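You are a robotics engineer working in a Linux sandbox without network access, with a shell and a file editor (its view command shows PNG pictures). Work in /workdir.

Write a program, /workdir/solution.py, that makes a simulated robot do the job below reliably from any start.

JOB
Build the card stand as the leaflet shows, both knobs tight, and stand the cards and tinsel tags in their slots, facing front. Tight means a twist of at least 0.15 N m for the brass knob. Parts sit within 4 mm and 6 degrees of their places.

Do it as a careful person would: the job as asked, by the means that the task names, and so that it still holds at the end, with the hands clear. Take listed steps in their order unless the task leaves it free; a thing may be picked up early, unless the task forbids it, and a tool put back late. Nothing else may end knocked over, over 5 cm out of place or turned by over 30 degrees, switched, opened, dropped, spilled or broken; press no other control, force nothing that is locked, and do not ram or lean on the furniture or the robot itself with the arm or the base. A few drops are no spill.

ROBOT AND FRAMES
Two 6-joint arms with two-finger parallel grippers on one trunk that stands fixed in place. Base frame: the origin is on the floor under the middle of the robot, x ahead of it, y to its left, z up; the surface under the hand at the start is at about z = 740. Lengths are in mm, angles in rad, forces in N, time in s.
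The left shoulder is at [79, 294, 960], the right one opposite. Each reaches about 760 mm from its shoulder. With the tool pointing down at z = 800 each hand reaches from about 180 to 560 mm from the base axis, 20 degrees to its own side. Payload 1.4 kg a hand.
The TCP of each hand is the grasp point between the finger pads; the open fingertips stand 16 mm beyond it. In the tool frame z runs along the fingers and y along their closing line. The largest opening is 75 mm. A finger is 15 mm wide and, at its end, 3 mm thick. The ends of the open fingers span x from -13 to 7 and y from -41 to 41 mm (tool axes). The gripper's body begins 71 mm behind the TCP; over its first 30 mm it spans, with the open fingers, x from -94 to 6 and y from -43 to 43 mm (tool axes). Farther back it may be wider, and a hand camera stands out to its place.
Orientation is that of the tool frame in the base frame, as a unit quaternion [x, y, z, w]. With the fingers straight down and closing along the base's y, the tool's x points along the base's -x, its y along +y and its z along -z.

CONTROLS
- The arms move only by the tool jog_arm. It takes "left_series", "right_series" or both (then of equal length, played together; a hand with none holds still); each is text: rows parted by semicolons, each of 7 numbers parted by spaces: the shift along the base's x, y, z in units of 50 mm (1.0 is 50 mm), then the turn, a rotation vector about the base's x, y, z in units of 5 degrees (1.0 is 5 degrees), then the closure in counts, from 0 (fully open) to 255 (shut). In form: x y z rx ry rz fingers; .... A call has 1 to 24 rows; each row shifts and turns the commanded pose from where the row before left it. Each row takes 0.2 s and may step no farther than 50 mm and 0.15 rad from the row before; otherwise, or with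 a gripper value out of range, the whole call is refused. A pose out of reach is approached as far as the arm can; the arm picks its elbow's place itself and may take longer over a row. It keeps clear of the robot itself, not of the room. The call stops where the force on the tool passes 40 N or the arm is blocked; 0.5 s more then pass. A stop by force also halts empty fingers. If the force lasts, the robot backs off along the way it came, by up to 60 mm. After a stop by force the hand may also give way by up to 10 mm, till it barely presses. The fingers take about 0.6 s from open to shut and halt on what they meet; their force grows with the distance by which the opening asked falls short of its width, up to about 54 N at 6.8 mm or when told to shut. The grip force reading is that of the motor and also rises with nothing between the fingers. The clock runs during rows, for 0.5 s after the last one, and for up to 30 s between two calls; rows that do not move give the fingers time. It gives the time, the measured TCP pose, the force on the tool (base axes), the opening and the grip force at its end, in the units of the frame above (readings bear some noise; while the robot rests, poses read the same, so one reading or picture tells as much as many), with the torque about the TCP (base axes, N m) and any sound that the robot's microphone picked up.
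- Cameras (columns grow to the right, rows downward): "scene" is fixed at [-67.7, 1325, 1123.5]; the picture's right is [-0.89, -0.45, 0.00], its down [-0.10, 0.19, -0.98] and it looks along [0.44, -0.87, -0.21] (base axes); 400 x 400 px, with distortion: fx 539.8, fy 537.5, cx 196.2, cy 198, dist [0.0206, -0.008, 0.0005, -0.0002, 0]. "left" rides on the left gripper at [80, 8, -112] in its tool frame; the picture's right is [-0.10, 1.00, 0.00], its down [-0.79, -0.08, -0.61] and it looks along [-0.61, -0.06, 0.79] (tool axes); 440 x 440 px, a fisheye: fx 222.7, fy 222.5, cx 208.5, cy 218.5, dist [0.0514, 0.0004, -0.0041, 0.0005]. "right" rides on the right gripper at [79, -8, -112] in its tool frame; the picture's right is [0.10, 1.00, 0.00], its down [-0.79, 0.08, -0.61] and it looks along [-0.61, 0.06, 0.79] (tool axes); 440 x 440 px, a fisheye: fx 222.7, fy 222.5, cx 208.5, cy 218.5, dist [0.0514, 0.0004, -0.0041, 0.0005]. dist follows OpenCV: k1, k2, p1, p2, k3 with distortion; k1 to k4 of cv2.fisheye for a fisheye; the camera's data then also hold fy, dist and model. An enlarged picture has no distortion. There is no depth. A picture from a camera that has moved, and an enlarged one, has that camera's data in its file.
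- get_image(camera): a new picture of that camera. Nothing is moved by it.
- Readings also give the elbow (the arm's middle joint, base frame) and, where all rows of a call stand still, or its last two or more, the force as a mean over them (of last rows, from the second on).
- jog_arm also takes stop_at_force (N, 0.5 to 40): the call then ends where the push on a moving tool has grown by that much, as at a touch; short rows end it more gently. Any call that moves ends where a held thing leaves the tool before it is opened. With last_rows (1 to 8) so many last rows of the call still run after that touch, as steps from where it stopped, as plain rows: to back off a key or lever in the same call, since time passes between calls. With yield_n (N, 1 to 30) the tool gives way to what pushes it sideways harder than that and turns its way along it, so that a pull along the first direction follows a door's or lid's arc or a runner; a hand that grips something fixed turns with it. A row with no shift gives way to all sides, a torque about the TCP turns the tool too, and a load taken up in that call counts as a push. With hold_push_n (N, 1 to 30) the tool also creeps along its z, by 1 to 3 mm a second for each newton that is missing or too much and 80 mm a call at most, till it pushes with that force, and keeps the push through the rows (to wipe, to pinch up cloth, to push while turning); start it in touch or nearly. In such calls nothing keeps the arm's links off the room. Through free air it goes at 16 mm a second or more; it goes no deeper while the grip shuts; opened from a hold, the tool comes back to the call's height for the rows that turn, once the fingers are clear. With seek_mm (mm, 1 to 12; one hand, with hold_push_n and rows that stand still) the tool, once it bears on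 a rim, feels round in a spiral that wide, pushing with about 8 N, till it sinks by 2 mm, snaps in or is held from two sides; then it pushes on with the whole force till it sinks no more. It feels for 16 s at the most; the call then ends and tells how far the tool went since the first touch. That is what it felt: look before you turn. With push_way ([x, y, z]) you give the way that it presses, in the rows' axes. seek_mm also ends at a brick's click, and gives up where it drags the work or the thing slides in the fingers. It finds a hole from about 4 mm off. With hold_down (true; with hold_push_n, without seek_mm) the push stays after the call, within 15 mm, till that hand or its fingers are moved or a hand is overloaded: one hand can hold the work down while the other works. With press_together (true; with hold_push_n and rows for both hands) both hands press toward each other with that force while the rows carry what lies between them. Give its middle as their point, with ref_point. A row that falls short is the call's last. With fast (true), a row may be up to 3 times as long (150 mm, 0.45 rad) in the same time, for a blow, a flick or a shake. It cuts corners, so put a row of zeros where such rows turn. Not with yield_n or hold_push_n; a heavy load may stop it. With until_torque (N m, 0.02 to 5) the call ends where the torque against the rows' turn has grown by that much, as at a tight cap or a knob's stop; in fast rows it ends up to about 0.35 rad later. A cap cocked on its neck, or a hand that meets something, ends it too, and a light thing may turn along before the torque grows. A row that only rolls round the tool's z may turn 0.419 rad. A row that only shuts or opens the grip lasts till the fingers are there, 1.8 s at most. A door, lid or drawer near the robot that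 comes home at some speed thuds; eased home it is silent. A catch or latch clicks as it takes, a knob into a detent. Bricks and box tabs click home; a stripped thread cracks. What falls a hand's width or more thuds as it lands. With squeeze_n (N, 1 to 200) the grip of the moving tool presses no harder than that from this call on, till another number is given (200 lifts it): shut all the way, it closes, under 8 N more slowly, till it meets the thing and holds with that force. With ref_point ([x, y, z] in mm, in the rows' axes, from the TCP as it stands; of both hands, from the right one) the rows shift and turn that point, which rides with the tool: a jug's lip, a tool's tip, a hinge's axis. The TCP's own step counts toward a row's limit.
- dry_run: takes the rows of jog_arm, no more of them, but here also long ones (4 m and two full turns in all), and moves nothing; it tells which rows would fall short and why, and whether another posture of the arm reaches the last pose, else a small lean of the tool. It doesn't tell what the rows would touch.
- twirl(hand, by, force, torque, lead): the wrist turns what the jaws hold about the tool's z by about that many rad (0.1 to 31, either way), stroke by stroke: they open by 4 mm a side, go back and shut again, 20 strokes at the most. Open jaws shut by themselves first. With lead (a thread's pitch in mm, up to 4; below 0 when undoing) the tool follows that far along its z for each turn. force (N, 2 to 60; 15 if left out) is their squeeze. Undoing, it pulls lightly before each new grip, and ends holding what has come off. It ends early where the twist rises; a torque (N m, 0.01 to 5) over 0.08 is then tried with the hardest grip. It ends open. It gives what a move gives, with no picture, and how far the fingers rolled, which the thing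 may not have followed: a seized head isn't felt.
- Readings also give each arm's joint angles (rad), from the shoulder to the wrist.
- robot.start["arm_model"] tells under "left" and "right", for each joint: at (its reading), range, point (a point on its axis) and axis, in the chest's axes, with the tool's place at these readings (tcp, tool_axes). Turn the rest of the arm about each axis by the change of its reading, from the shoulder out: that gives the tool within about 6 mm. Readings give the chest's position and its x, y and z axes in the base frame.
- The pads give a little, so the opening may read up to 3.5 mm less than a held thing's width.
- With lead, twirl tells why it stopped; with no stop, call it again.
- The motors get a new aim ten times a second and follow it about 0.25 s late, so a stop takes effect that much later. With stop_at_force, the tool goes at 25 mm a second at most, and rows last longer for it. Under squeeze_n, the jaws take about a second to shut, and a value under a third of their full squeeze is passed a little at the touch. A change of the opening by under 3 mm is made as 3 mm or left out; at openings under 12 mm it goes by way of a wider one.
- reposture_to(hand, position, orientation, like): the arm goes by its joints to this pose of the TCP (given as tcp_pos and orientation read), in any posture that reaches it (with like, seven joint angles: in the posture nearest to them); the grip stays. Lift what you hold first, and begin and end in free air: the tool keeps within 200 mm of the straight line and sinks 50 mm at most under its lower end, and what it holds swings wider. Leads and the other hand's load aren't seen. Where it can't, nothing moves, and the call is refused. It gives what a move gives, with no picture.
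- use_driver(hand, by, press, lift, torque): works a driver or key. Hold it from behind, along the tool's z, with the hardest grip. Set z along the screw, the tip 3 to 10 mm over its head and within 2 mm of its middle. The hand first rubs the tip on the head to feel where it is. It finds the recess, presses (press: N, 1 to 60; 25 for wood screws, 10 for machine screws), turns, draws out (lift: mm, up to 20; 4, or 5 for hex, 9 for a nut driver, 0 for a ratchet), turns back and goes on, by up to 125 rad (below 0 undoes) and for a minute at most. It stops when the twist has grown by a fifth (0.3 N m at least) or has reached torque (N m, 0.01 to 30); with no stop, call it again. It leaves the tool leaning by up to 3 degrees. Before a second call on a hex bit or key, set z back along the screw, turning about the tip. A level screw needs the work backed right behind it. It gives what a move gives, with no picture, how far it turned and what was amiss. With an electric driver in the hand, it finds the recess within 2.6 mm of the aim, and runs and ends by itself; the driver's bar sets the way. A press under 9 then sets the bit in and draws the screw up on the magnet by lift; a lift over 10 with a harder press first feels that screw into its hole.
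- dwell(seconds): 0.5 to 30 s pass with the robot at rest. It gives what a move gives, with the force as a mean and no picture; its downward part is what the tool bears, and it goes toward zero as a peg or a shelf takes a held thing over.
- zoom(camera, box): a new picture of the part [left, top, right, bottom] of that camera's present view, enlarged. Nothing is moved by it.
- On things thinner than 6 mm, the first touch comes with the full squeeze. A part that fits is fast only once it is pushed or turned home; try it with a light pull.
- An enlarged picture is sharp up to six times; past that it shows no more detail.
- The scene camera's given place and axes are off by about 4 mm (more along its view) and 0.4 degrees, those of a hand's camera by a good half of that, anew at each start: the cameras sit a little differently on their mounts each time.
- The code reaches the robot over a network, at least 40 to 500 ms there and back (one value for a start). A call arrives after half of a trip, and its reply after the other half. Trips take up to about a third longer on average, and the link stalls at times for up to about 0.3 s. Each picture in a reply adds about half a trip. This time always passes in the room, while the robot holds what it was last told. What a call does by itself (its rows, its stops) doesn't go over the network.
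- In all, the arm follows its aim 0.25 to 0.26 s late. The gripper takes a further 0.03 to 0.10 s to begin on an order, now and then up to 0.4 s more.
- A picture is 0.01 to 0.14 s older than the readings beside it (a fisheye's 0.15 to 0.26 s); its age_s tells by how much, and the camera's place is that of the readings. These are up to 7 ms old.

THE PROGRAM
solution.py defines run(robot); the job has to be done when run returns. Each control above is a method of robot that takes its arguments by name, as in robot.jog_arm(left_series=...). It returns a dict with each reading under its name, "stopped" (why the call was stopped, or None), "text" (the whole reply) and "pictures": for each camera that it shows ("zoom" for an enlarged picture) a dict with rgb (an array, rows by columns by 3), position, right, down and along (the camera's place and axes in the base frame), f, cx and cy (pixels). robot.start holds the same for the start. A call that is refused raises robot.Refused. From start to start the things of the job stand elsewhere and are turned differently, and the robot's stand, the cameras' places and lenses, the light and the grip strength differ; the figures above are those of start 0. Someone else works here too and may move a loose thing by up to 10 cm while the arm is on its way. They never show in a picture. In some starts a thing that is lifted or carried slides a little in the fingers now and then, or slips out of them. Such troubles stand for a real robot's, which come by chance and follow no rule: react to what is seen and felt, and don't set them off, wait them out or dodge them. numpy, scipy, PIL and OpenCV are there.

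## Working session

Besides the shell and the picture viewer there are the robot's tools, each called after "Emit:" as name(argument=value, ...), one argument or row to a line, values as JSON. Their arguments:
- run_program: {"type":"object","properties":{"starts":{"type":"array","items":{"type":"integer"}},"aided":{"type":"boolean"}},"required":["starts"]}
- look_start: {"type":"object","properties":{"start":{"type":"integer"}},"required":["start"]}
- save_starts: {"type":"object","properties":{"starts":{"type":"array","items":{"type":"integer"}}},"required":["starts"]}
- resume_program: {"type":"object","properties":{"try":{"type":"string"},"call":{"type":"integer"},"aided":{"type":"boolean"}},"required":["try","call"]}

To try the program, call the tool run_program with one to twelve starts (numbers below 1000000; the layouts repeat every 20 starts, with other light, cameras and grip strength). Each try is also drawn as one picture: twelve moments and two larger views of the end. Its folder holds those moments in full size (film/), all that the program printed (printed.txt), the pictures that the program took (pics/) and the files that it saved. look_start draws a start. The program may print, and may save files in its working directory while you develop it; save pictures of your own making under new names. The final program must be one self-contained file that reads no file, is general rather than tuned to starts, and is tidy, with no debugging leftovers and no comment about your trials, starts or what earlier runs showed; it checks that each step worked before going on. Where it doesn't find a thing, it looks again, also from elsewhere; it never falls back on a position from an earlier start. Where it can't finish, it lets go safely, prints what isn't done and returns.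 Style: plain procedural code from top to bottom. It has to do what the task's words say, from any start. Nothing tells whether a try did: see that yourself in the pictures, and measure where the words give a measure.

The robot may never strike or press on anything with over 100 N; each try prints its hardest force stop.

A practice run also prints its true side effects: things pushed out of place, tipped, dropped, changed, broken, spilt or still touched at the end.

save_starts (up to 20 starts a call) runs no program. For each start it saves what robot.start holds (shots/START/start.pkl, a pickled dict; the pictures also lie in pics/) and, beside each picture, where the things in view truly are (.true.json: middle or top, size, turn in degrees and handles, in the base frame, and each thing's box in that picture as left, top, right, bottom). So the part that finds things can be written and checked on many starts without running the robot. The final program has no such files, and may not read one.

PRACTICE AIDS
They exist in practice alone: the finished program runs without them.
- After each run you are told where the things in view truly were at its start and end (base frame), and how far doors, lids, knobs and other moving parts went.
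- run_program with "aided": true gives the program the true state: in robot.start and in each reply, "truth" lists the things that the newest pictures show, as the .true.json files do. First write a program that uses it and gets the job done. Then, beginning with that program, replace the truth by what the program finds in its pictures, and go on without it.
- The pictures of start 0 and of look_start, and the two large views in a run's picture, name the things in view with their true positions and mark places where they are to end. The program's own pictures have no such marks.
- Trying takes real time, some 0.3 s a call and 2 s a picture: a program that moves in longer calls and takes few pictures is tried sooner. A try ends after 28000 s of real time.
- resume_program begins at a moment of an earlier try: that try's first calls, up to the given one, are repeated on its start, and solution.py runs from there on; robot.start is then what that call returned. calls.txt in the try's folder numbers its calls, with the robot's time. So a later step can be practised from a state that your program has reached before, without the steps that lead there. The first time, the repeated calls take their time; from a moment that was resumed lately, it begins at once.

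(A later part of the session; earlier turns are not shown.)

```bash
cd /workdir/dev; ls; wc -l p[1-9]_*.py; cat mk.py; ls /workdir /workdir/runs 2>/dev/null | head -80
```

```text
cards.py
crop.py
devlib.py
dg.sh
dv.py
e1.py
e2.py
ed.py
ends.py
er.py
fs.py
g1.py
g2.py
g3.py
gl.sh
harness.py
j1.py
j2.py
jumps.py
k1.py
k2.py
k3.py
k4.py
k5.py
k6.py
k7.py
k8.py
k9.py
kn.py
kp.py
ks.py
lf.py
lg.py
lk.py
mk.py
mont.py
near.py
nv.py
old
oor.py
p1_math.py
p2_vision.py
p3_models.py
p4_world.py
p5_motion.py
p6_look.py
p7_grips.py
p8_job.py
p9_run.py
q3.py
ra.py
raw.py
rect.py
reg.py
s1.py
s2.py
sl.py
st.py
t.py
t1.py
t14.py
t145.py
t15.py
t152.py
t2.py
t3.py
t4.py
t5.py
t6.py
t7.py
t8.py
tcs.py
tt.py
why.py
x1.py
x2.py
x3.py
x4.py
x5.py
x6.py
x7.py
x8.py
x9.py
   155 p1_math.py
   307 p2_vision.py
   102 p3_models.py
   190 p4_world.py
   300 p5_motion.py
   377 p6_look.py
   321 p7_grips.py
   693 p8_job.py
    53 p9_run.py
  2498 total
"""python3 mk.py [final] | [exp.py [RUN CALL]] [-q]"""
import sys,glob,base64,zlib
args=[a for a in sys.argv[1:] if a!='-q']
src=''.join(open(f).read() for f in sorted(glob.glob('/workdir/dev/p[1-9]_*.py')))
if args[:1]!=['final']:
    state,call=None,0
    if len(args)>2:
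        call=int(args[2]); f=sorted(glob.glob(f'/workdir/runs/{args[1]}*/state_{call:04d}.pkl'))[0]
        state=base64.b64encode(zlib.compress(open(f,'rb').read())).decode()
    src+=open('/workdir/dev/harness.py').read()+f'\nSTATE={state!r}\nFIRST_CALL={call}\nFRESH={len(args)==1}\nVERBOSE={"-q" not in sys.argv}\nSTOP={__import__("os").environ.get("STOP")!r}\nDROPS={__import__("os").environ.get("DROPS","[]")}\n'
    if args: src+=open('/workdir/dev/'+args[0]).read()
else:
    src=''.join(l for l in src.splitlines(True) if not l.strip().startswith(('say(','strain = ','T = inv(seat_of(step)) @ pose_of(hand) @ inv(grip)')))
compile(src,'solution.py','exec')
open('/workdir/solution.py','w').write(src); print(len(src.splitlines()),'lines')
/workdir:
__pycache__
bak
dev
pics
runs
shots
solution.py
start0

/workdir/runs:
046_start108
046_start109
046_start110
046_start111
046_start112
046_start113
046_start114
046_start115
046_start116
046_start117
046_start118
046_start119
052_start13
052_start18
052_start5
052_start9
053_start120
053_start121
053_start122
053_start123
053_start124
053_start125
053_start126
053_start127
053_start128
053_start129
053_start130
053_start131
054_start102
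054_start121
054_start122
055_start124
056_start124
057_start124
058_start132
058_start133
058_start134
058_start135
058_start136
058_start137
058_start138
058_start139
058_start140
058_start141
058_start142
058_start143
059_start144
059_start145
059_start146
059_start147
059_start148
059_start149
059_start150
059_start151
059_start152
059_start153
059_start154
059_start155
060_start152
061_start156
061_start157
061_start158
061_start159
061_start160
061_start161
061_start162
061_start163
061_start164
```

```bash
cd /workdir/dev; cat p8_job.py
```

```text
# ---------------------------------------------------------------- taking hold and letting go

def look(camera, names, points):
    """Measures these things in one picture. Gives their fits."""
    pic = take_picture(camera, points)
    return [measure(camera, pic, name) for name in names]


def holds(hand, width):
    return max(width - 4.5, 0.7) < now.reply[hand + "_width"] < width + 4


def pinch(hand, goal, back, width, within=2):
    """Brings the open hand, which stands off from a pose, to that pose and shuts it on something so wide.
    Gives how far from the pose it was."""
    settle(hand, goal @ back, PAD, goal[:3, 2], (6,) * 3, 2)
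    if now.arms[hand].opening > width + 8:
        settle(hand, goal, PAD, goal[:3, 2], (within,) * 3, 3, straight(hand, goal, goal @ back))
    else:                                    # the fingers have little room, and feel to and fro for it
        settle(hand, goal @ shift(0, 0, -16), PAD, goal[:3, 2], (1, 1, 2), 3, straight(hand, goal @ shift(0, 0, -16), goal @ back))
        path = [joints_for(hand, goal @ shift(0, 0, -z))[0] for z in np.interp(range(24), (0, 19, 23), (14, 4, 0))]
        creep(hand, path, [give(hand, q, goal[:3, 3], 5.5 * np.sin(k * np.pi / 3) * (k < 21) * goal[:3, 1]) for k, q in enumerate(path)])
    off = pose_step(inv(goal) @ pose_of(hand))
    if np.linalg.norm(off[:3]) > 6:
        raise Trouble("the %s hand does not get to its grip" % hand)
    set_opening(hand, 0)
    if not holds(hand, width):
        raise Trouble("the %s hand did not shut on what it should" % hand)
    return off


def release(hand, opening, back):
    """Takes the strain off the arm, opens the fingers and draws the hand back."""
    send({hand: aims_along(hand, [joints_now(hand)])[-1:]})
    set_opening(hand, opening)
    follow(hand, straight(hand, pose_of(hand) @ back), 0.4)


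def close_on(hand, name, grip, askew=0):
    arm, opening = now.arms[hand], now.arms[hand].opening
    try:
        off = pinch(hand, pose_of(name) @ turn_z(askew) @ grip.pose, grip.back, grip.width)
    except Trouble:
        release(hand, opening, grip.back)
        raise
    held = grip.pose @ step_pose(off * (1, 0, 1, 0, 1, 0))
    turn = adjoint(held @ PAD)
    doubt = np.diag(np.linalg.solve(turn, np.linalg.solve(turn, relation(name, hand)[2]).T)) * (2, 0, 2, 0, 2, 0)
    put(name, hand, inv(held), turn @ (spread((1.5, 0.4, 1.5), (0.7, 1.5, 0.7)) + np.diag(doubt)) @ turn.T)
    arm.held, arm.width = name, grip.width


def take_hold(name, places):
    """Grips a part where it is, with a view to placing it in one of these ways. Gives the hand."""
    def seen():
        pic = take_picture(hand, corners_of(name), 30)
        if thing.parent:
            measure(hand, pic, thing.parent, whole=True)
        return measure(hand, pic, name)

    thing = now.things[name]
    if thing.parent is None:
        refind(name)
    pick = choose_pick(name, places)
    hand, ready = pick.hand, pick.tool @ pick.grip.back
    relabel(name, pick.twin)
    now.arms[hand].opening = pick.opening
    travel(hand, joints_for(hand, ready)[0])
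    fit = seen()
    if fit.weight < 3:                       # it is hidden from here
        go_and_view(hand, [name], corners_of(name), False)
        fit = seen()
        travel(hand, joints_for(hand, ready)[0])
    if not fit.good:
        raise Trouble("the %s is not where it was" % name)
    thing.source = thing.parent, thing.pose
    close_on(hand, name, pick.grip, pick.askew)
    return hand


def pick_up(name, places):
    """Grips a part and lifts it. One that sticks is set back, unless it comes free on the way. Gives the hand."""
    def hoist(low, high):
        glide(hand, lift, pivot, ramp((0, low, 0), (0, high, 0), 12), (2.5, 2.5), period=4)
        return (pose_of(name) @ pivot - start)[2, 3]

    parent, hand = now.things[name].parent, take_hold(name, places)
    start = shift(*(pose_of(hand) @ PAD)[:3, 3])
    lift, pivot = make_step(name, [(None, start)], 0), inv(pose_of(name)) @ start
    if hoist(0, 35) < 17 and parent == "rack" or now.reply[hand + "_contact_force"][2] < -6.5:
        if hoist(30, 2) < 9:
            let_go(hand, parent)
            raise Trouble("the %s does not come free" % name)
        hoist(9, 35)
    return hand


def let_go(hand, parent):
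    arm, back = now.arms[hand], present_grip(hand).back
    attach(arm.held, parent)
    arm.held = None
    release(hand, arm.width + 12, back)


def hand_over(hand, grip, meeting):
    taker, name = other(hand), now.arms[hand].held
    travel(hand, meeting)
    now.arms[taker].opening = grip.width + 20
    travel(taker, joints_for(taker, pose_of(name) @ grip.pose @ grip.back)[0], alone=True)
    fits = [look(camera, [name], corners_of(name))[0] for camera in (hand, taker)]
    if not any(fit.good for fit in fits):
        raise Trouble("the %s is not seen in the hand" % name)
    back = present_grip(hand).back
    close_on(taker, name, grip)
    now.arms[hand].held = None
    set_opening(hand, now.arms[hand].width + 16)
    follow(hand, straight(hand, pose_of(hand) @ back), 0.4)
    return taker


def set_down(hand, places=()):
    name, tool = now.arms[hand].held, choose_spot(hand, places)
    travel(hand, joints_for(hand, shift(0, 0, 30) @ tool)[0])
    settle(hand, tool, PAD, -UP, (4, 4, 2), 2, straight(hand, tool))
    let_go(hand, None)
    loosen(name, spread(5, 5))


# ---------------------------------------------------------------- sliding the base and the rack within reach

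def slide(name, grips, width, slack, goals, lift=0):
    """Takes a thing that stands on the table in these grips ({hand: the tool's pose in it}) and slides it to each goal,
    with the held end raised by so many mm."""
    back = shift(0, 0, -40)
    for hand, grip in grips.items():
        now.arms[hand].opening = width + slack
        travel(hand, joints_for(hand, pose_of(name) @ grip @ back)[0], alone=len(grips) > 1 and hand == HANDS[1])
        fit = fit_thing(hand, take_picture(hand), name, whole=True)
        say("   close look", fit.matched, pretty(fit.step))
        if not fit.good or fit.matched < 0.6 - 0.015 * now.whim:
            raise Trouble("the %s is not where it was" % name)
        take_in(fit)
    start, lags = pose_of(name), {hand: np.zeros(3) for hand in grips}
    try:
        for hand, grip in grips.items():
            pinch(hand, start @ grip, back, width, slack / 5)
        for goal in goals:
            step, push = pose_step(inv(start) @ goal), 3.5 * unit((goal - start)[:3, 3] + lift / 2 * UP)
            poses = [shift(0, 0, lift) @ start @ step_pose(step * part) for part in np.linspace(0, 1, 3 + int(np.linalg.norm(step[:3]) / 6))[1:]]
            lags = {hand: lags[hand] * UP for hand in grips}
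            for _ in range(4):
                aims = {hand: [] for hand in grips}
                for (hand, grip), T in product(grips.items(), poses):
                    q = joints_for(hand, T @ grip)[0]
                    aims[hand].append(aim_at(hand, q, give(hand, q, (T @ grip @ PAD)[:3, 3], lags[hand], push)))
                if send(aims, stop_at_force=25):
                    raise Trouble("the %s does not slide" % name)
                short = {hand: ((poses[-1] @ grip - pose_of(hand)) @ PAD)[:3, 3] * (1, 1, lift > 0) for hand, grip in grips.items()}
                say("     short", short, now.reply[hand + "_width"], now.reply[hand + "_contact_force"])
                if all(np.linalg.norm(way * (1, 1, 2)) < 5 for way in short.values()):
                    break
                lags, poses = {hand: lags[hand] + np.clip(short[hand], -20, 20) for hand in grips}, poses[-1:] * 3
            start = goal
    finally:
        hand = next(iter(grips))
        put(name, None, shift(*(pose_of(hand) @ inv(grips[hand]) - start)[:2, 3], 0) @ start, spread((8, 8, 2), (0.3, 0.3, 2)))
        for hand in grips:
            release(hand, width + slack, back)
    refind(name)


def stops_for_base():
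    """The values of x to slide the base to, so that the hands reach the top bar. The post tray in front of it
    is moved along only where that is needed, and by 3 cm at the most."""
    touch = apply(pose_of("post tray"), [(41, -162, 0), (41, 106, 0)])[:, 0] + 85
    x = max(455, min(touch.max() + 16, 480), touch.mean() - 16)
    return [x - 16, x] if x < touch.max() + 10 else [x]


def draw_base(stops):
    """Slides the base toward the robot by its two sockets."""
    _, y, z = pose_of("base")[:3, 3]
    grips = {hand: shift(65, 148 * SIDE[hand], 44) @ tool_pose((0, 0, 0), 0, 45) @ inv(PAD) for hand in HANDS}
    turn = turn_z(np.interp(stops[-1], (475, 500), (0, 4)) * np.sign(-10 - y))      # this eases the wrist at the top bar
    for hand, grip in grips.items():         # a look from farther off keeps the close one from being misread
        travel(hand, joints_for(hand, pose_of("base") @ grip @ shift(0, 0, -130 - 10 * now.whim))[0])
        measure(hand, take_picture(hand), "base", whole=True)
    slide("base", grips, 32, 26, [shift(x, y, z) @ turn for x in stops])
    if len(stops) > 1:
        refind("post tray")


def slide_rack(goal, lift=0):
    """Slides the rack by the wall between the two slots that held the sides. A lift comes first."""
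    way = (goal - pose_of("rack"))[:2, 3]
    if np.linalg.norm(way) > 15:
        goals = [shift(*-way, 0) @ goal, goal] if lift else [goal]
        slide("rack", {"right": shift(40, 38, 19) @ tool_pose((0, 0, 0), -90) @ inv(PAD)}, 70, 5, goals, lift)


# ---------------------------------------------------------------- setting a part into its seat

SWAY = {"side": spread(0.3, (0.05, 1.2, 0.1)), "post": spread(0.2, (0.6, 0.6, 0.1)), "bar": spread((2, 2, 0.2), (0.1, 0.7, 0.5))}


def glide(hand, step, pivot, poses, sweep, push=(0, 0, 0), twist=0.0, period=6):
    """Leads a pose that rides on the held part through these poses over its seat, pushing (N), while the wrist
    sweeps it to and fro in turning directions (mm across and along) and twists it (N mm)."""
    seat, tool, path, extras = seat_of(step) @ step.aside, inv(now.things[step.name].pose @ pivot), [], []
    for k, pose in enumerate(poses):
        phase, fade = 2 * np.pi * (k + 1) / period, min(1, (len(poses) - 1 - k) / 3)
        way = np.array([np.sin(phase), np.sin(0.75 * phase), 0]) * (*sweep, 0) * fade
        force = step.push + (push - step.push) * min(1, (k + 1) / 4)
        path.append(joints_for(hand, seat @ pose @ tool)[0])
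        extras.append(give(hand, path[-1], (seat @ pose)[:3, 3], seat[:3, :3] @ way, seat[:3, :3] @ force, twist * np.sin(0.6 * phase) * fade))
    step.push = np.array(push)
    creep(hand, path, extras)
    say("     glide ", pretty(pose_step(inv(seat_of(step)) @ pose_of(step.name) @ pivot)), np.array(end_heights(step)), now.reply[hand + "_contact_force"])


def ramp(start, end, count):
    """Poses from one (y, z, tilt) to another."""
    return [shift(0, y, z) @ turn_x(tilt) for y, z, tilt in np.linspace(start, end, count + 1)[1:]]


def lower(hand, step, top, bottom, rows, sweep, **options):
    """Lowers the upright part between two heights over its seat. Gives the height of its higher end."""
    glide(hand, step, np.eye(4), ramp((0, top, 0), (0, bottom, 0), rows), sweep, **options)
    return end_heights(step).max()


def end_offsets(step):
    """How far the two ends of a part's foot are from their places."""
    return apply(inv(seat_of(step)) @ pose_of(step.name), ends_of(step.name)) - ends_of(step.name)


def end_heights(step):
    return end_offsets(step)[:, 2]


def is_seated(step, height=2.8):
    off = off_seat(step)
    say("   seated?", step.name, pretty(off), end_heights(step))
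    return np.all((end_offsets(step) < (4, 6, height)) & (end_offsets(step) > (-4, -6, -7))) and np.linalg.norm(off[3:]) < 6 * DEG


def hover(hand, step, pivot, pose, recheck, within):
    """Brings a pose that rides on the held part to rest at a pose over its seat, by the cameras."""
    def goal():
        point = now.things[step.name].pose @ pivot
        return seat_of(step) @ step.aside @ pose @ inv(point), point

    step.push = np.zeros(3)
    settle(hand, *goal(), -UP, (4, 4, 3), 2)
    recheck()
    if np.any(np.abs(miss(hand, *goal())[:3]) > within) or np.linalg.norm(miss(hand, *goal())[3:]) > 0.6 * DEG:
        settle(hand, *goal(), -UP, within, 3)


def slot_in(hand, step, recheck):
    """Dips one corner of a flat part into its slot, slides it to the slot's end, and rights the part."""
    half, rim, tool = MODELS[now.things[step.name].kind]["high"][1], step.depth, inv(now.things[step.name].pose)
    slant, wrist = min(4.5, np.degrees(5 / half)), apply(inv(seat_of(step)), arm_chain(hand, joints_now(hand))[1][4])

    def merit(end):
        margin = joints_for(hand, seat_of(step) @ shift(0, 0, rim) @ turn_x(-end * slant) @ tool)[1]
        return min(100 * margin, 10) + end * wrist[1] / 10

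    end = max((-1, 1), key=merit)
    corner, tilt, inset, wall = shift(0, end * half, 0), -end * slant, end * (half - 4), end * (half + 1.5)
    hover(hand, step, corner, shift(0, inset, rim + 4) @ turn_x(tilt), recheck, (1.2, 2, 1.5))
    glide(hand, step, corner, ramp((inset, rim + 3, tilt), (inset, rim - 7.5, tilt), 23), (5, 1))
    x, _, z = end_offsets(step)[int(end > 0)]
    if z > rim - 2.5:                        # the next try allows for where the corner has come down
        step.stray = np.clip(step.stray + x / 2, -4, 4)
        step.sink -= np.clip(z - rim - 0.5, 0, 3)
        return False
    for push, deep in ((0.7, rim - 8.5), (1.5, rim - 9.5)):
        poses = ramp((inset, deep + 1, tilt), (wall, deep, tilt), 6) + ramp((wall, deep, tilt), (wall, deep, 0), 12)
        glide(hand, step, corner, poses, (2.5, 1), (0, end * push, 0), period=4)
        if end_heights(step).max() < rim - 2.5:
            lower(hand, step, deep, -1.5, 8, (2.5, 2), period=4)
            return True
        if end * off_seat(step)[1] > 5:
            step.sink += 2.5
            break
    return False


def lay_in(hand, step, recheck):
    """Lowers a rail into the notches of the sides, feeling to and fro for them."""
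    rim = step.depth
    hover(hand, step, np.eye(4), shift(0, 0, rim + 4), recheck, (1, 0.9, 2.5))
    glide(hand, step, np.eye(4), ramp((0, rim + 3, 0), (0, 10, 0), 6) + ramp((0, 10, 0), (0, 2, 0), 16), (4.5, 1), twist=90)
    if end_heights(step).max() > 8.5:
        return False
    if end_heights(step).max() > 3.5:        # its own notches are not yet over the sides, which sway along with it
        lower(hand, step, 8, 1.5, 24, (2, 9))
    return lower(hand, step, 1, -3, 8, (2.5, 4), period=4) < 5.5


def stand_in(hand, step, recheck):
    """Dips one corner of a post into its socket, presses it into the socket's corner, and rights the post.
    The corner is one away from the wrist: only that way can a slanted hand push without lifting the foot."""
    rim, tool, room = step.depth, inv(now.things[step.name].pose), fixtures()
    wrist = unit(apply(inv(seat_of(step)), arm_chain(hand, joints_now(hand))[1][4]))[:2]
< truncated lines 309-403 >
...tep, end_heights(step).min(), step.depth + 12, 12, (2, 2), period=4)
        let_sway(step)
    else:
        raise Trouble("the %s does not go in" % name)
    step.sink = step.lean = 0
    let_go(hand, carrier_of(step))
    loosen(name, play_of(name))
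    if not sits_right(step, other(hand)):
        raise Trouble("the %s does not sit right" % name)


def sits_right(step, hand):
    """Tells whether this hand's camera, from where it is or from other places, shows a part in its seat, and takes that in."""
    name, supports = step.name, [n for n, _ in step.supports]
    tilt = (0.3, 0.3, 2) if now.things[name].kind == "post" else (0.2 if len(supports) > 1 else 1.5, 3, 2)
    for attempt in range(3):
        if attempt:
            go_and_view(hand, [name] + supports, corners_of(name), False)
        if look(hand, supports + [name], corners_of(name))[-1].good and is_seated(step):
            correct(relation(name, now.things[name].parent)[1], -off_seat(step), np.linalg.inv(spread((0.7, 0.7, 0.3), tilt)))
            return True
        loosen(name, play_of(name))
    return False


# ---------------------------------------------------------------- screwing a knob on
# The top bar is too high for a hand that points straight down, so the slanted hand circles round the stud.

THREAD_PITCH = 1.0
KNOB_PAD = shift(-3, 0, 0) @ PAD          # well away from the fingers' straight edge, over which a round knob would pop out
LEAST_TWIST, FIRM_TWIST = 0.3, 0.42       # as read, with about 0.08 N m of the joints' friction


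def round_stud(step, grip, angle, height):
    """The tool's pose in a grip on a knob that is turned so far and stands so high over its seat."""
    return seat_of(step) @ step.aside @ shift(*step.drift * angle, height) @ turn_z(angle) @ grip


def stroke_range(hand, step, grip):
    """The angles between which the hand can circle."""
    room, ends = fixtures([step.name, "bar", "post 0", "post 1"]), []
    for way in (5, -5):
        angle = 0
        while abs(angle) < 90:
            q, margin = joints_for(hand, round_stud(step, grip, angle + way, 0))
            if min(margin, joints_for(hand, round_stud(step, grip, angle + way, step.depth))[1]) < 0.1 or clearance(hand, q, 44, room) < 8:
                break
            angle += way
        ends.append(angle)
    return ends


def circle(hand, step, grip, start, end, height, push=0.0):
    """Takes the hand round the stud, pressing down (N). Gives the twist that it then bears against a clockwise turn (N m)."""
    parts = np.interp(np.linspace(0, 1, 3 + int(abs(end - start) / 8))[1:], (0, 0.1, 0.85, 1), (0, 0.06, 0.92, 1))
    path = [joints_for(hand, round_stud(step, grip, start + part * (end - start), height))[0] for part in parts]
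    creep(hand, path, [give(hand, q, seat_of(step)[:3, 3] + 15 * UP, np.zeros(3), -push * UP) for q in path])
    strain = (arm_joints(hand, now.arms[hand].aim)[0] + now.arms[hand].sag - read_joints(hand)) * STIFFNESS / 1000
    T = inv(seat_of(step)) @ pose_of(hand) @ inv(grip)
    say("     circle %.0f" % end, T[:3, 3], "ang %.1f" % heading(T), "j6 %.2f" % strain[5], now.reply[hand + "_wrist_torque"][2], now.reply[hand + "_width"], now.reply["text"].split("sound")[-1][:60] if "sound" in now.reply["text"] else "")
    return now.reply[hand + "_wrist_torque"][2]


def round_knob(step):
    return apply(seat_of(step), list(product((-25, 25), (-40, 40), (-40, 45))))


def knob_gaps(step, lifts=(0,)):
    """How far each camera sees the knob stand over the bar, whose end it may have lifted by one of these heights.
    A picture tells little of the depth, so the knob is taken to be where the line of sight passes nearest to the stud."""
    gaps, hole, thing = [], step.supports[0][1], now.things["bar"]
    rest, far_end = thing.pose, shift(0, -hole[1, 3], 0)
    for camera in HANDS:
        pic, fits = take_picture(camera, round_knob(step)), []
        knob = fit_thing(camera, pic, step.name, extra=spread((2, 2, 3), 2))
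        for lift in lifts:
            thing.pose = rest @ far_end @ turn_x(lift / (2 * hole[1, 3]) / DEG) @ inv(far_end)
            fits.append(fit_thing(camera, pic, "bar", extra=spread((2, 2, 3), 0.8)))
        thing.pose, bar = rest, max(fits, key=lambda fit: fit.merit)
        off = (inv(bar.pose) @ knob.pose - hole)[:3, 3]
        sight = unit((inv(bar.pose) @ (knob.pose - pose_of(camera + " camera")))[:3, 3])
        if knob.good and bar.good and knob.weight > 5 and abs(sight[2]) < 0.8:
            gaps.append(off[2] - sight[2] * (off[:2] @ sight[:2]) / (sight[:2] @ sight[:2]))
        say("     gap", camera[0], off, sight[2].round(1), ["m%.2f w%.0f" % (fit.matched, fit.weight) for fit in (knob, bar)], np.array(gaps))
    return gaps


def leave_knob(hand, step, angle, height):
    """Opens the fingers, circles back to where the wrist has room, and draws the hand off."""
    send({hand: aims_along(hand, [joints_now(hand)])[-1:]}, squeeze_n=200)
    set_opening(hand, 44)
    circle(hand, step, step.grip, angle, 0, height)
    follow(hand, straight(hand, pose_of(hand) @ shift(0, 0, -45)), 0.4)


def start_thread(hand, step):
    """Sets the held knob on its stud and turns it, till a light pull shows that the thread has caught."""
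    name, rim = step.name, step.depth
    for attempt in range(9):
        if attempt % 3 == 0:
            recheck = come_over(hand, step, attempt == 0)
        step.aside = spiral(attempt)
        hover(hand, step, np.eye(4), shift(0, 0, rim + 6), recheck, (0.8, 0.8, 2))
        if lower(hand, step, rim + 5, rim - 2.5, 9, (0, 0)) > rim - 1:       # it stands on the stud's tip: feel round
            lower(hand, step, rim - 2.5, rim - 2.5, 24, (5, 5), push=-0.8 * UP)
        grip = inv(now.things[name].pose)
        step.hand, step.grip = hand, shift(0, 0, 14.5) @ frame(grip[:3, :3]) @ inv(KNOB_PAD)
        last = stroke_range(hand, step, grip)[1]
        circle(hand, step, grip, 0, last, rim - 2, 2)
        loosen(name, play_of(name) / 8)
        for height in (rim + 8, rim + 13):
            circle(hand, step, grip, last, last, height)
            gaps = knob_gaps(step, (0, 5, 10, 15)) or [rim + 2]
            gap = np.mean(gaps) if np.ptp(gaps) < 4 else max(gaps)
            if abs(gap - rim - 1.5) > 2:
                break
        if gap < rim + 1.5:
            circle(hand, step, grip, last, last, rim - 2)
            put(name, "bar", step.supports[0][1] @ shift(0, 0, rim - 2), spread((1, 1, 1.5), 2))
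            now.arms[hand].held = None
            return leave_knob(hand, step, last, rim - 2)
        follow(hand, straight(hand, shift(0, 0, 10) @ pose_of(hand)), 0.3)
        circle(hand, step, grip, last, 0, rim + 17)
        let_sway(step)
    raise Trouble("the %s does not catch the thread" % name)


def aim_at_knob(hand, step):
    """The arm's error changes with its posture, so the hand's own camera tells from close by where to circle."""
    fit = fit_thing(hand, take_picture(hand, round_knob(step)), "bar", True, spread((8, 8, 1.5), 0.5))
    if fit.good and fit.matched > 0.6:
        step.aside = shift(*(inv(seat_of(step)) @ fit.pose @ step.supports[0][1])[:2, 3], 0)
    say("   aim", fit.matched, step.aside[:2, 3])


def tighten(step):
    """Screws the knob down stroke by stroke in a light grip. Once it bears on the bar, the hardest grip turns it
    in short steps till the twist is well over the one asked for."""
    name, hand, grip, step.sink = step.name, step.hand, step.grip, now.whim / 3      # a new attempt grips lower
    first, last = stroke_range(hand, step, grip)
    say("range", first, last, grip[:3, 2])
    now.arms[hand].opening, angle, twist, gap, least_gap = 44, 0, 0.0, step.depth, step.depth
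    travel(hand, joints_for(hand, round_stud(step, grip, 0, 1) @ shift(0, 0, -45))[0])
    busy = [round_stud(step, grip, angle, 1) @ shift(0, 0, -back) for angle in np.linspace(first, last, 3) for back in (0, 45)]
    let_sway(step)
    go_and_view(other(hand), [name, "bar"], round_knob(step), busy=busy)
    for camera in (other(hand), hand):
        look(camera, ["bar", name], round_knob(step))
    settle(hand, round_stud(step, grip, 0, 1), PAD, grip[:3, 2], (2, 2, 2), 3, straight(hand, round_stud(step, grip, 0, 1)))
    aim_at_knob(hand, step)
    try:
        for stroke in range(45):
            set_opening(hand, 42)
            circle(hand, step, grip, angle, first, 1)
            if stroke % 3 == 0 or twist > 0.18:
                gap = min(knob_gaps(step) or [gap], key=lambda seen: abs(seen - gap))
                now.things[name].pose[2, 3] = step.supports[0][1][2, 3] + np.clip(gap, 0, step.depth)
            angle, least_gap = first, min(least_gap, gap + 0.3)
            goal, firm, twists = round_stud(step, grip, first, 1), twist > 0.18 or least_gap < 0, []
            if np.linalg.norm(miss(hand, goal, PAD)[:3]) > 2.5:
                settle(hand, goal, PAD, -UP, (2, 2, 2), 3)
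            set_opening(hand, 0, squeeze_n=200 if firm else 15)
            if now.reply[hand + "_width"] < 18:
                raise Trouble("the %s is not on its stud" % name)
            for end in np.linspace(first, last, 12 if firm else 5 if gap < 1.8 else 2)[1:]:
                twists.append(circle(hand, step, grip, angle, end, 1, 1.5))
                angle, twist = end, np.median(twists[-3:]) if firm else twists[-1]
                if (len(twists) > 2 and twist > FIRM_TWIST) if firm else twist > 0.18:
                    break
            if firm and gap < 2.5 and twist > LEAST_TWIST:
                return
            off = (inv(seat_of(step)) @ (pose_of(hand) - round_stud(step, grip, angle, 1)) @ PAD)[:2, 3]
            if angle < -45 and np.linalg.norm(off) > 5:      # the knob has led the hand: the arm errs the more, the farther it circles
                step.drift += 0.7 * off / angle
            gap, least_gap = np.add((gap, least_gap), THREAD_PITCH * (angle - first) / 360)
        raise Trouble("the %s does not get tight" % name)
    finally:
        leave_knob(hand, step, angle, 1)


# ---------------------------------------------------------------- one step of the leaflet

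def fit_part(step):
    name, thing = step.name, now.things[step.name]
    for leeway in (0, 2, 3.5):
        step.lean = leeway / 2 * is_card(name)
        places = places_for(step, grips_of(thing.kind), leeway=leeway)
        if cheapest(places, fixtures([name]), [12], 2)[1:]:
            break
    for _ in range(6):
        hand = thing.parent if thing.parent in HANDS else pick_up(name, places)
        place, grip, meeting = choose_handover(hand, step, places)
        if place:
            relabel(name, inv(place.twin))
            return (start_thread if thing.kind == "knob" else insert)(hand, step)
        if grip:
            hand_over(hand, grip, meeting)
        elif not is_card(name):
            set_down(hand, places)
    raise Trouble("no way to place the " + name)


def do_step(step):
    step.sink = step.lean = 0
    if now.things[step.name].kind == "knob":
        for k, y in enumerate((148, -148)):      # the posts sway with the bar now, and show best where its holes are
            put("post %d" % k, "bar", shift(0, y, -170), spread(0.1, 0.1))
        if holder_of(step.name) != "base":
            fit_part(step)
        tighten(step)
    elif holder_of(step.name) != "base" or not (is_seated(step) or sits_right(step, HANDS[int(seat_of(step)[1, 3] < 0)])):
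        fit_part(step)


def do_first_step(step, stops):
    """Draws the base near before the first side goes in. That takes both hands, so a held side goes back into the rack."""
    if pose_of("base")[0, 3] > stops[-1] + 12 and holder_of(step.name) != "base":
        if holder_of(step.name) in HANDS:
            fit_part(make_step(step.name, [("rack", shift(0, 0, 6))], 14))
        draw_base(stops)
    do_step(step)


def confirm(step):
    """Looks at a part once more, and puts it back if it has left its seat."""
    if holder_of(step.name) not in HANDS:
        refind(step.name)
    do_step(step)


def press_home(rail):
    """A push on a rail's overhang may have levered its other end up. The card nearest to that end serves to press it down."""
    for hand in HANDS:
        loosen(rail.name, play_of(rail.name) / 4)
        go_and_view(hand, [rail.name, "side 0", "side 1"], corners_of(rail.name), False)
        look(hand, ["side 0", "side 1", rail.name], corners_of(rail.name))
    if is_seated(rail, 4):
        return
    end = ends_of(rail.name)[np.argmax(end_heights(rail))]
    name = min(riders(rail.name)[1:], key=lambda name: abs(now.things[name].pose[1, 3] - end[1]))
    hand, slot = take_hold(name, []), now.steps[name].supports[0][1]
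    handle = make_step(name, [("base", inv(pose_of("base")) @ seat_of(rail) @ slot)], 0)
    try:
        lower(hand, handle, end_heights(handle).max(), -6, 24, (6, 6))
    finally:
        let_go(hand, rail.name)
        put(rail.name, "base", inv(pose_of("base")) @ seat_of(rail), play_of(rail.name))
        put(name, rail.name, slot, play_of(name))
    raise Trouble("the %s had to be pressed down" % rail.name)


def take_stock(name):
    """After a trouble, finds the base again, and finds out whether a part is still in the hand, or else where it is."""
    for hand in HANDS:
        bend_elbow(hand)
    thing, step = now.things[name], now.steps.get(name)
    hand = thing.parent
    if hand in HANDS:
        loosen(name, play_of(name))
        if not holds(hand, now.arms[hand].width):
            now.arms[hand].held, (x, y, _) = None, corners_of(name).mean(0)
            seat = carrier_of(step), inv(pose_of(carrier_of(step))) @ seat_of(step) @ shift(0, 0, 3)
            for parent, pose in (seat, thing.source):          # it may have stayed in its seat, or where it was taken
                if np.linalg.norm((pose_of(parent) @ pose - pose_of(name))[:3, 3]) < 50:
                    put(name, parent, pose, spread((1, 2, 3), 2))
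                    break
            else:
                put(name, None, shift(x, y, TABLE_Z) @ ways_to_lie(thing.kind)[0], spread(30, 20))
    refind("base")
    if thing.parent in HANDS:
        go_and_view(other(hand), [name], corners_of(name), False)
        look(other(hand), [name], corners_of(name))
    elif name != "base":
        refind(name)


def try_to(action, name, *arguments):
    """Tells whether an action on a thing worked within a few attempts."""
    for attempt in range(10):
        now.whim = 2.5 * min(attempt, 3)     # a new attempt prefers other grips
        try:
            if attempt:
                now.meetings = {hand: [] for hand in HANDS}
                doubt_arms(0.03 * (attempt > 1))
                take_stock(name)
            action(*arguments)
            return True
        except Exception as trouble:
            print("%s: %s" % (name, trouble))
            say("TROUBLE", name, trouble if isinstance(trouble, Trouble) else traceback.format_exc())
    return False
```

```bash
cd /workdir/dev; sed -n 305,405p p8_job.py; cat p9_run.py; cat dg.sh gl.sh
```

```text
    """Dips one corner of a post into its socket, presses it into the socket's corner, and rights the post.
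    The corner is one away from the wrist: only that way can a slanted hand push without lifting the foot."""
    rim, tool, room = step.depth, inv(now.things[step.name].pose), fixtures()
    wrist = unit(apply(inv(seat_of(step)), arm_chain(hand, joints_now(hand))[1][4]))[:2]

    def lean(way, part=1.0):
        return turn_x(-8 * part * way[1]) @ turn_y(8 * part * way[0])

    def merit(way):
        q, margin = joints_for(hand, seat_of(step) @ shift(0, 0, rim) @ lean(way) @ tool)
        return min(100 * margin, 2 * clearance(hand, q, 14, room), 10) - 5 * way @ wrist + now.rng.random()

    def poses(start, end, count):
        return [shift(*way * out, z) @ lean(way, part) for out, z, part in np.linspace(start, end, count + 1)[1:]]

    way = max(np.array(list(product((-1, 1), (-1, 1)))), key=merit)
    corner = shift(*7 * way, 0)
    hover(hand, step, corner, shift(*2.5 * way, rim + 3) @ lean(way), recheck, (1.2, 1.2, 2))
    glide(hand, step, corner, poses((2, rim + 2, 1), (1.5, rim - 3.5, 1), 8), (0, 0), (0, 0, -0.3))
    glide(hand, step, corner, poses((2, rim - 3.5, 1), (8, rim - 6, 1), 12), (2, 2), (*0.65 * way, -1.2), period=4)
    if np.abs(end_offsets(step).mean(0)[:2]).max() > 7:
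        step.sink += 4
        return False
    glide(hand, step, corner, poses((8, rim - 6, 1), (7, rim - 13, -0.1), 18), (1.5, 1.5), (*0.45 * way, -1.2), 40, 4)
    if end_heights(step).max() > rim - 7.5 or np.abs(end_offsets(step).mean(0)[:2]).max() > 8:
        return False
    lower(hand, step, rim - 13, -1.5, 12, (1.5, 1.5), period=4)
    return True


def thread_on(hand, step, recheck):
    """Lowers the bar over both studs. These sway too freely to be felt for."""
    rim = step.depth
    hover(hand, step, np.eye(4), shift(0, 0, rim + 3), recheck, (0.8, 0.8, 2))
    return (lower(hand, step, rim + 2, rim - 5, 8, (0, 0)) < rim - 2 and lower(hand, step, rim - 5, rim - 11, 10, (2, 2)) < rim - 8
            and lower(hand, step, rim - 11, -1.5, 14, (1.5, 1.5), period=4) < 8)


def come_over(hand, step, stay=True):
    """Brings the held part over its seat and measures both, with the other hand's camera from as many places as it takes.
    Gives a function that measures them again."""
    name, watcher, thing = step.name, other(hand), now.things[step.name]
    supports = [n for n, _ in step.supports]
    travel(hand, joints_for(hand, seat_of(step) @ shift(0, 0, step.depth + 22) @ inv(thing.pose))[0])
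    (half, top), low = MODELS[thing.kind]["high"][1:], -40 if thing.kind == "knob" else -10
    wide, near = (apply(seat_of(step), list(product((-15, 15), (-half - 12, half + 12), (low, step.depth + 25 + up))))
                  for up in (top, min(top, 50)))
    busy = [seat_of(step) @ turn_z(angle) @ inv(thing.pose) @ shift(0, 0, -back)
            for angle in ((20, -35, -90) if thing.kind == "knob" else (0,)) for back in (0, 45)]

    def recheck(points=near):
        fits = np.array([[fit.good for fit in look(camera, supports + [name], points)] for camera in (hand, watcher)])
        if not fits[:, -1].any():
            raise Trouble("the %s is not seen" % name)
        if not fits[:, :-1].any():
            raise Trouble("the place for the %s is not seen" % name)

    let_sway(step)
    go_and_view(watcher, [name] + supports, wide, stay, busy)
    recheck(wide)
    for _ in range(2):
        say("   doubt", doubt_about([name] + supports))
        if doubt_about([name] + supports) > 0.8:
            go_and_view(watcher, [name] + supports, near, busy=busy)
            look(watcher, supports + [name], near)
    return recheck


def let_sway(step):
    """The sides and posts have play in the base, so they and the bar may have moved at any touch."""
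    for name, _ in step.supports:
        if now.things[name].kind in SWAY:
            loosen(name, SWAY[now.things[name].kind])


def spiral(k):
    """The k-th of some small shifts that spread evenly round the origin."""
    return turn_z(137.5 * k) @ shift(0.55 * np.sqrt(k), 0, 0) @ turn_z(-137.5 * k)


def insert(hand, step):
    name, kind = step.name, now.things[step.name].kind
    way_in = lay_in if kind.endswith("rail") else {"post": stand_in, "bar": thread_on}.get(kind, slot_in)
    step.stray = 0
    for attempt in range(6):
        if attempt % 3 == 0:
            step.sink = 0
            recheck = come_over(hand, step, attempt == 0)
        step.aside = shift(-step.stray, 0, 0) @ spiral(attempt)
        down = way_in(hand, step, recheck)
        loosen(name, play_of(name) / 4)
        if down:
            recheck()
            if way_in is slot_in and step.depth / 2 < end_heights(step).max() < step.depth - 2:      # it has turned in the fingers
                lower(hand, step, step.depth / 2, -3, 10, (2.5, 2), period=4)
                recheck()
            if is_seated(step, 3.3 if way_in is lay_in else step.depth / 2):
                break
        lower(hand, step, end_heights(step).min(), step.depth + 12, 12, (2, 2), period=4)
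        let_sway(step)
    else:


# ---------------------------------------------------------------- the job

def build(undone):
    """Follows the leaflet, striking each step off the list when it has worked."""
    survey()
    sort_tags()
    steps = leaflet_steps()
    frame_steps, card_steps = steps[:10], steps[10:]
    now.steps = {step.name: step for step in steps}
    undone[:] = now.steps
    stops = stops_for_base()
    for step in frame_steps:
        if step.name == "bar":                           # the posts have gone in close behind the rails
            undone += [rail.name for rail in steps[2:5] if not try_to(confirm, rail.name, rail)]
        if not (try_to(do_first_step, step.name, step, stops) if step is steps[0] else try_to(do_step, step.name, step)):
            return
        undone.remove(step.name)
    home = pose_of("rack")
    try_to(slide_rack, "rack", shift(min(0, 235 - home[0, 3]), 0, 0) @ home)
    if hinders(*card_steps[1:3]):                        # the leaflet leaves the order in the blue rail free
        card_steps[1:3] = card_steps[2], card_steps[1]
    for step in card_steps:
        if not try_to(do_step, step.name, step):
            break
        undone.remove(step.name)
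    else:
        undone += [rail.name for rail in steps[2:5] if not try_to(press_home, "base", rail)]
        undone += [step.name for step in card_steps if not try_to(confirm, step.name, step)]
    clear_hands()
    if not try_to(slide_rack, "rack", home, 9):         # lifted, since its front may hang over the table's edge
        undone.append("putting the rack back")


def clear_hands():
    for hand in HANDS:
        if now.arms[hand].held:
            try_to(set_down, now.arms[hand].held, hand)


def run(robot):
    begin(robot)
    lay_out()
    undone = ["the whole stand"]
    try:
        build(undone)
    except Exception as trouble:
        print(trouble)
    clear_hands()
    for hand in HANDS:
        try_to(park, "base", hand)
    print("Not done: " + ", ".join(undone) if undone else "The stand is built and all cards and tags are in.")
#!/bin/bash
# dg.sh RUN from to [all]
f=$(ls -d /workdir/runs/$1*)/say.txt
if [ -z "$4" ]; then awk -v a=$2 -v b=$3 '$1>=a && $1<=b' $f | grep -v "^ *[0-9]* *[lrs] [a-z]\|settle" | sed 's/  */ /g; s/\[ /[/g; s/ real=.*//' | cut -c1-150
else awk -v a=$2 -v b=$3 '$1>=a && $1<=b' $f | sed 's/  */ /g; s/\[ /[/g; s/ real=.*//; s/\(settle \[[^]]*\]\).*/\1/' | cut -c1-150; fi
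#!/bin/bash
# gl.sh RUN "step name": glides, troubles and checks of one step
f=$(ls -d /workdir/runs/$1*)/say.txt
awk -v n="$2" '/== do_step/{on=index($0,"do_step " n " ")>0} on' $f | grep "glide\|TROUBLE\|seated\|close_on\|== insert" | sed 's/  */ /g; s/\[ /[/g; s/ t=.*//; s/glide //' | cut -c1-120 | head -${3:-40}
```

```bash
cd /workdir/dev; ./dg.sh 061_start163 540 660 | head -120
```

```text
 540 circle 25 [3.8 0.9 6.4] ang 24.6 j6 0.04 -0.05 42.4 
 541 gap l [-3. -4. 2.7] -0.6 ['m1.00 w22', 'm0.69 w25'] [-0.7]
 542 gap r [-1.4 -3. 0.5] -0.1 ['m1.00 w12', 'm0.79 w44'] [-0.7 0.1]
 545 circle -4 [1. 3.8 0.6] ang -2.4 j6 -0.11 0.12 24.3 
 546 circle -32 [1. 1.2 -0.1] ang -31.1 j6 -0.14 0.2 24.3 
 548 circle 25 [3.6 1.2 6.4] ang 24.7 j6 0.02 -0.06 42.1 
 549 gap l [-3.5 -4.5 3.4] -0.6 ['m1.00 w21', 'm0.73 w25'] [-0.4]
 550 gap r [-2.1 -3.5 0.7] -0.1 ['m0.98 w12', 'm0.83 w44'] [-0.4 0.2]
 553 circle 15 [3.1 4.9 2. ] ang 16.9 j6 -0.19 0.3 23.8 
 554 circle 4 [3.7 4.5 1.6] ang 6.7 j6 -0.22 0.4 23.7 
 555 circle -6 [3.6 4. 1.6] ang -2.9 j6 -0.29 0.62 23.8 
 556 circle -17 [4. 3.6 1.7] ang -12.1 j6 -0.41 0.89 23.8 
 559 circle 0 [4.7 1.7 5.8] ang -0.2 j6 0.03 -0.04 43.8 
 560 == do_step knob 1 t=1366
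 562 close_on right knob 1 pad [0. 0. 14.5] z [0. -0.7 -0.7]
 567 glide [0.6 0.6 34.2 | -0.3 -0.1 0.0] [18.8 18.6] [0.9, -0.1, -2.9]
 568 STOPPED stopped in row 1 (right hand): the held thing left the tool; the commanded pose is now the measured one
 568 TROUBLE knob 1 stopped in row 1 (right hand): the held thing left the tool; the commanded pose is now the measured one
 568 refind base
 570 refind knob 1
 572 == do_step knob 1 t=1394
 575 close_on right knob 1 pad [0. 0. 14.5] z [0. -0.7 -0.7]
 580 glide [-1.4 -0.8 31.3 | -0.6 0.3 -0.1] [17. 17.1] [2.5, 2.2, -1.9]
 584 doubt 0.6515069400293332
 584 doubt 0.6515069400293332
 592 glide [-0.8 0.1 7.5 | 0.0 0.3 0.0] [7.5 7.5] [5.7, 1.9, 2.8]
 593 glide [-2.2 -0.6 7.0 | 0.0 0.1 -0.0] [7. 7.] [1.3, 0.9, 0.1]
 594 circle -70 [-2.1 -0.2 6.1] ang -69.1 j6 0.08 0.08 23.8 
 595 circle -70 [-0.7 0.5 12. ] ang -69.5 j6 0.04 0.03 23.8 
 596 gap l [0.2 2.3 7.6] -0.4 ['m0.90 w7', 'm0.91 w47'] [6.6]
 597 gap r [-2. 0.4 7.2] -0.3 ['m0.92 w14', 'm0.80 w29'] [6.6 6.5]
 598 circle -70 [-0.5 0.2 7.3] ang -69.7 j6 0.04 -0.01 23.8 
 601 circle 0 [5.4 -0. 15.9] ang -0.5 j6 -0.03 -0.03 43.8 
 602 == tighten knob 1 t=1467
 602 range 25 -70 [0.5 0.5 -0.7]
 608 aim 0.8358891081952118 [0.3 1.8]
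 610 circle 25 [0.6 -1.4 0.6] ang 24.4 j6 -0.04 -0.05 43.8 
 611 gap l [-0.1 0.3 7.8] -0.4 ['m0.95 w14', 'm0.82 w47'] [7.7]
 612 gap r [-0.2 -0.3 6.7] -0.2 ['m0.95 w14', 'm0.82 w53'] [7.7 6.7]
 617 circle -70 [-0.2 0. 1.6] ang -69.5 j6 0.07 0.09 24.4 
 619 circle 25 [4.3 0.7 7.5] ang 24.6 j6 -0.02 -0.05 42.4 
 622 circle -70 [-0. 0.1 2.6] ang -69.9 j6 0.03 0.03 24.6 
 624 circle 25 [3.4 1.2 7.4] ang 24.5 j6 -0.04 -0.08 42.6 
 629 circle -70 [-0.4 0.2 1.8] ang -69.7 j6 0.06 0.09 24.8 
 631 circle 25 [4.5 0.7 8.6] ang 24.2 j6 -0.05 -0.03 41.7 
 632 gap l [0. 0.4 7. ] -0.4 ['m1.00 w15', 'm0.80 w48'] [6.9]
 633 gap r [0.2 0.7 6. ] -0.3 ['m0.92 w16', 'm0.77 w47'] [6.9 6.2]
 637 circle -70 [0.5 0.6 -0.8] ang -69.9 j6 0.05 0.06 24.8 
 639 circle 25 [5. 0.7 6.1] ang 24.4 j6 -0.03 -0.08 41.7 
 643 circle -70 [0.4 -0.2 3.1] ang -69.8 j6 0.06 0.07 24.4 
 645 circle 25 [3. 1.4 7.1] ang 24.4 j6 -0.06 -0.07 42.4 
 648 circle -70 [0.4 0.1 3.2] ang -69.5 j6 0.07 0.08 24.4 
 650 circle 25 [4. 2.3 5.8] ang 24.5 j6 -0.04 -0.02 42.4 
 651 gap l [0.2 0.1 6.2] -0.4 ['m0.98 w16', 'm0.79 w47'] [6.2]
 652 gap r [0.2 0.1 5.2] -0.3 ['m0.93 w15', 'm0.78 w48'] [6.2 5.2]
 655 circle -70 [-1.6 -0.5 -0.9] ang -69.7 j6 0.04 0.05 24.4 
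 657 circle 25 [2.8 1.2 6.4] ang 24.5 j6 -0.04 -0.04 42.4 
 660 circle -70 [-0.7 0.4 1.6] ang -69.5 j6 0.07 0.07 24.3 
```

```bash
cd /workdir/dev; for r in 161 163 166 167; do f=/workdir/runs/061_start$r/say.txt; grep -n "TROUBLE" $f | cut -c1-120; awk '/slide_rack/{on=1} on' $f | grep -A14 "== slide_rack" | grep "short\|slide_rack\|close look\|STOP\|stop" | sed 's/  */ /g' | cut -c1-170 | head -12; echo; done
```

```text
500: 380 TROUBLE bar the bar does not go in
935: 859 TROUBLE winter card the winter card does not sit right
1382:1193 TROUBLE rack the rack does not slide

645: 568 TROUBLE knob 1 stopped in row 1 (right hand): the held thing left the tool; the commanded pose is now the measu
963: 972 TROUBLE knob 1 the knob 1 does not get tight
1504:1395 TROUBLE rack the rack does not slide

1230:1119 TROUBLE rack the rack does not slide
1238:1125 TROUBLE rack the rack is not where it was

1198:1087 TROUBLE rack the rack does not slide
```

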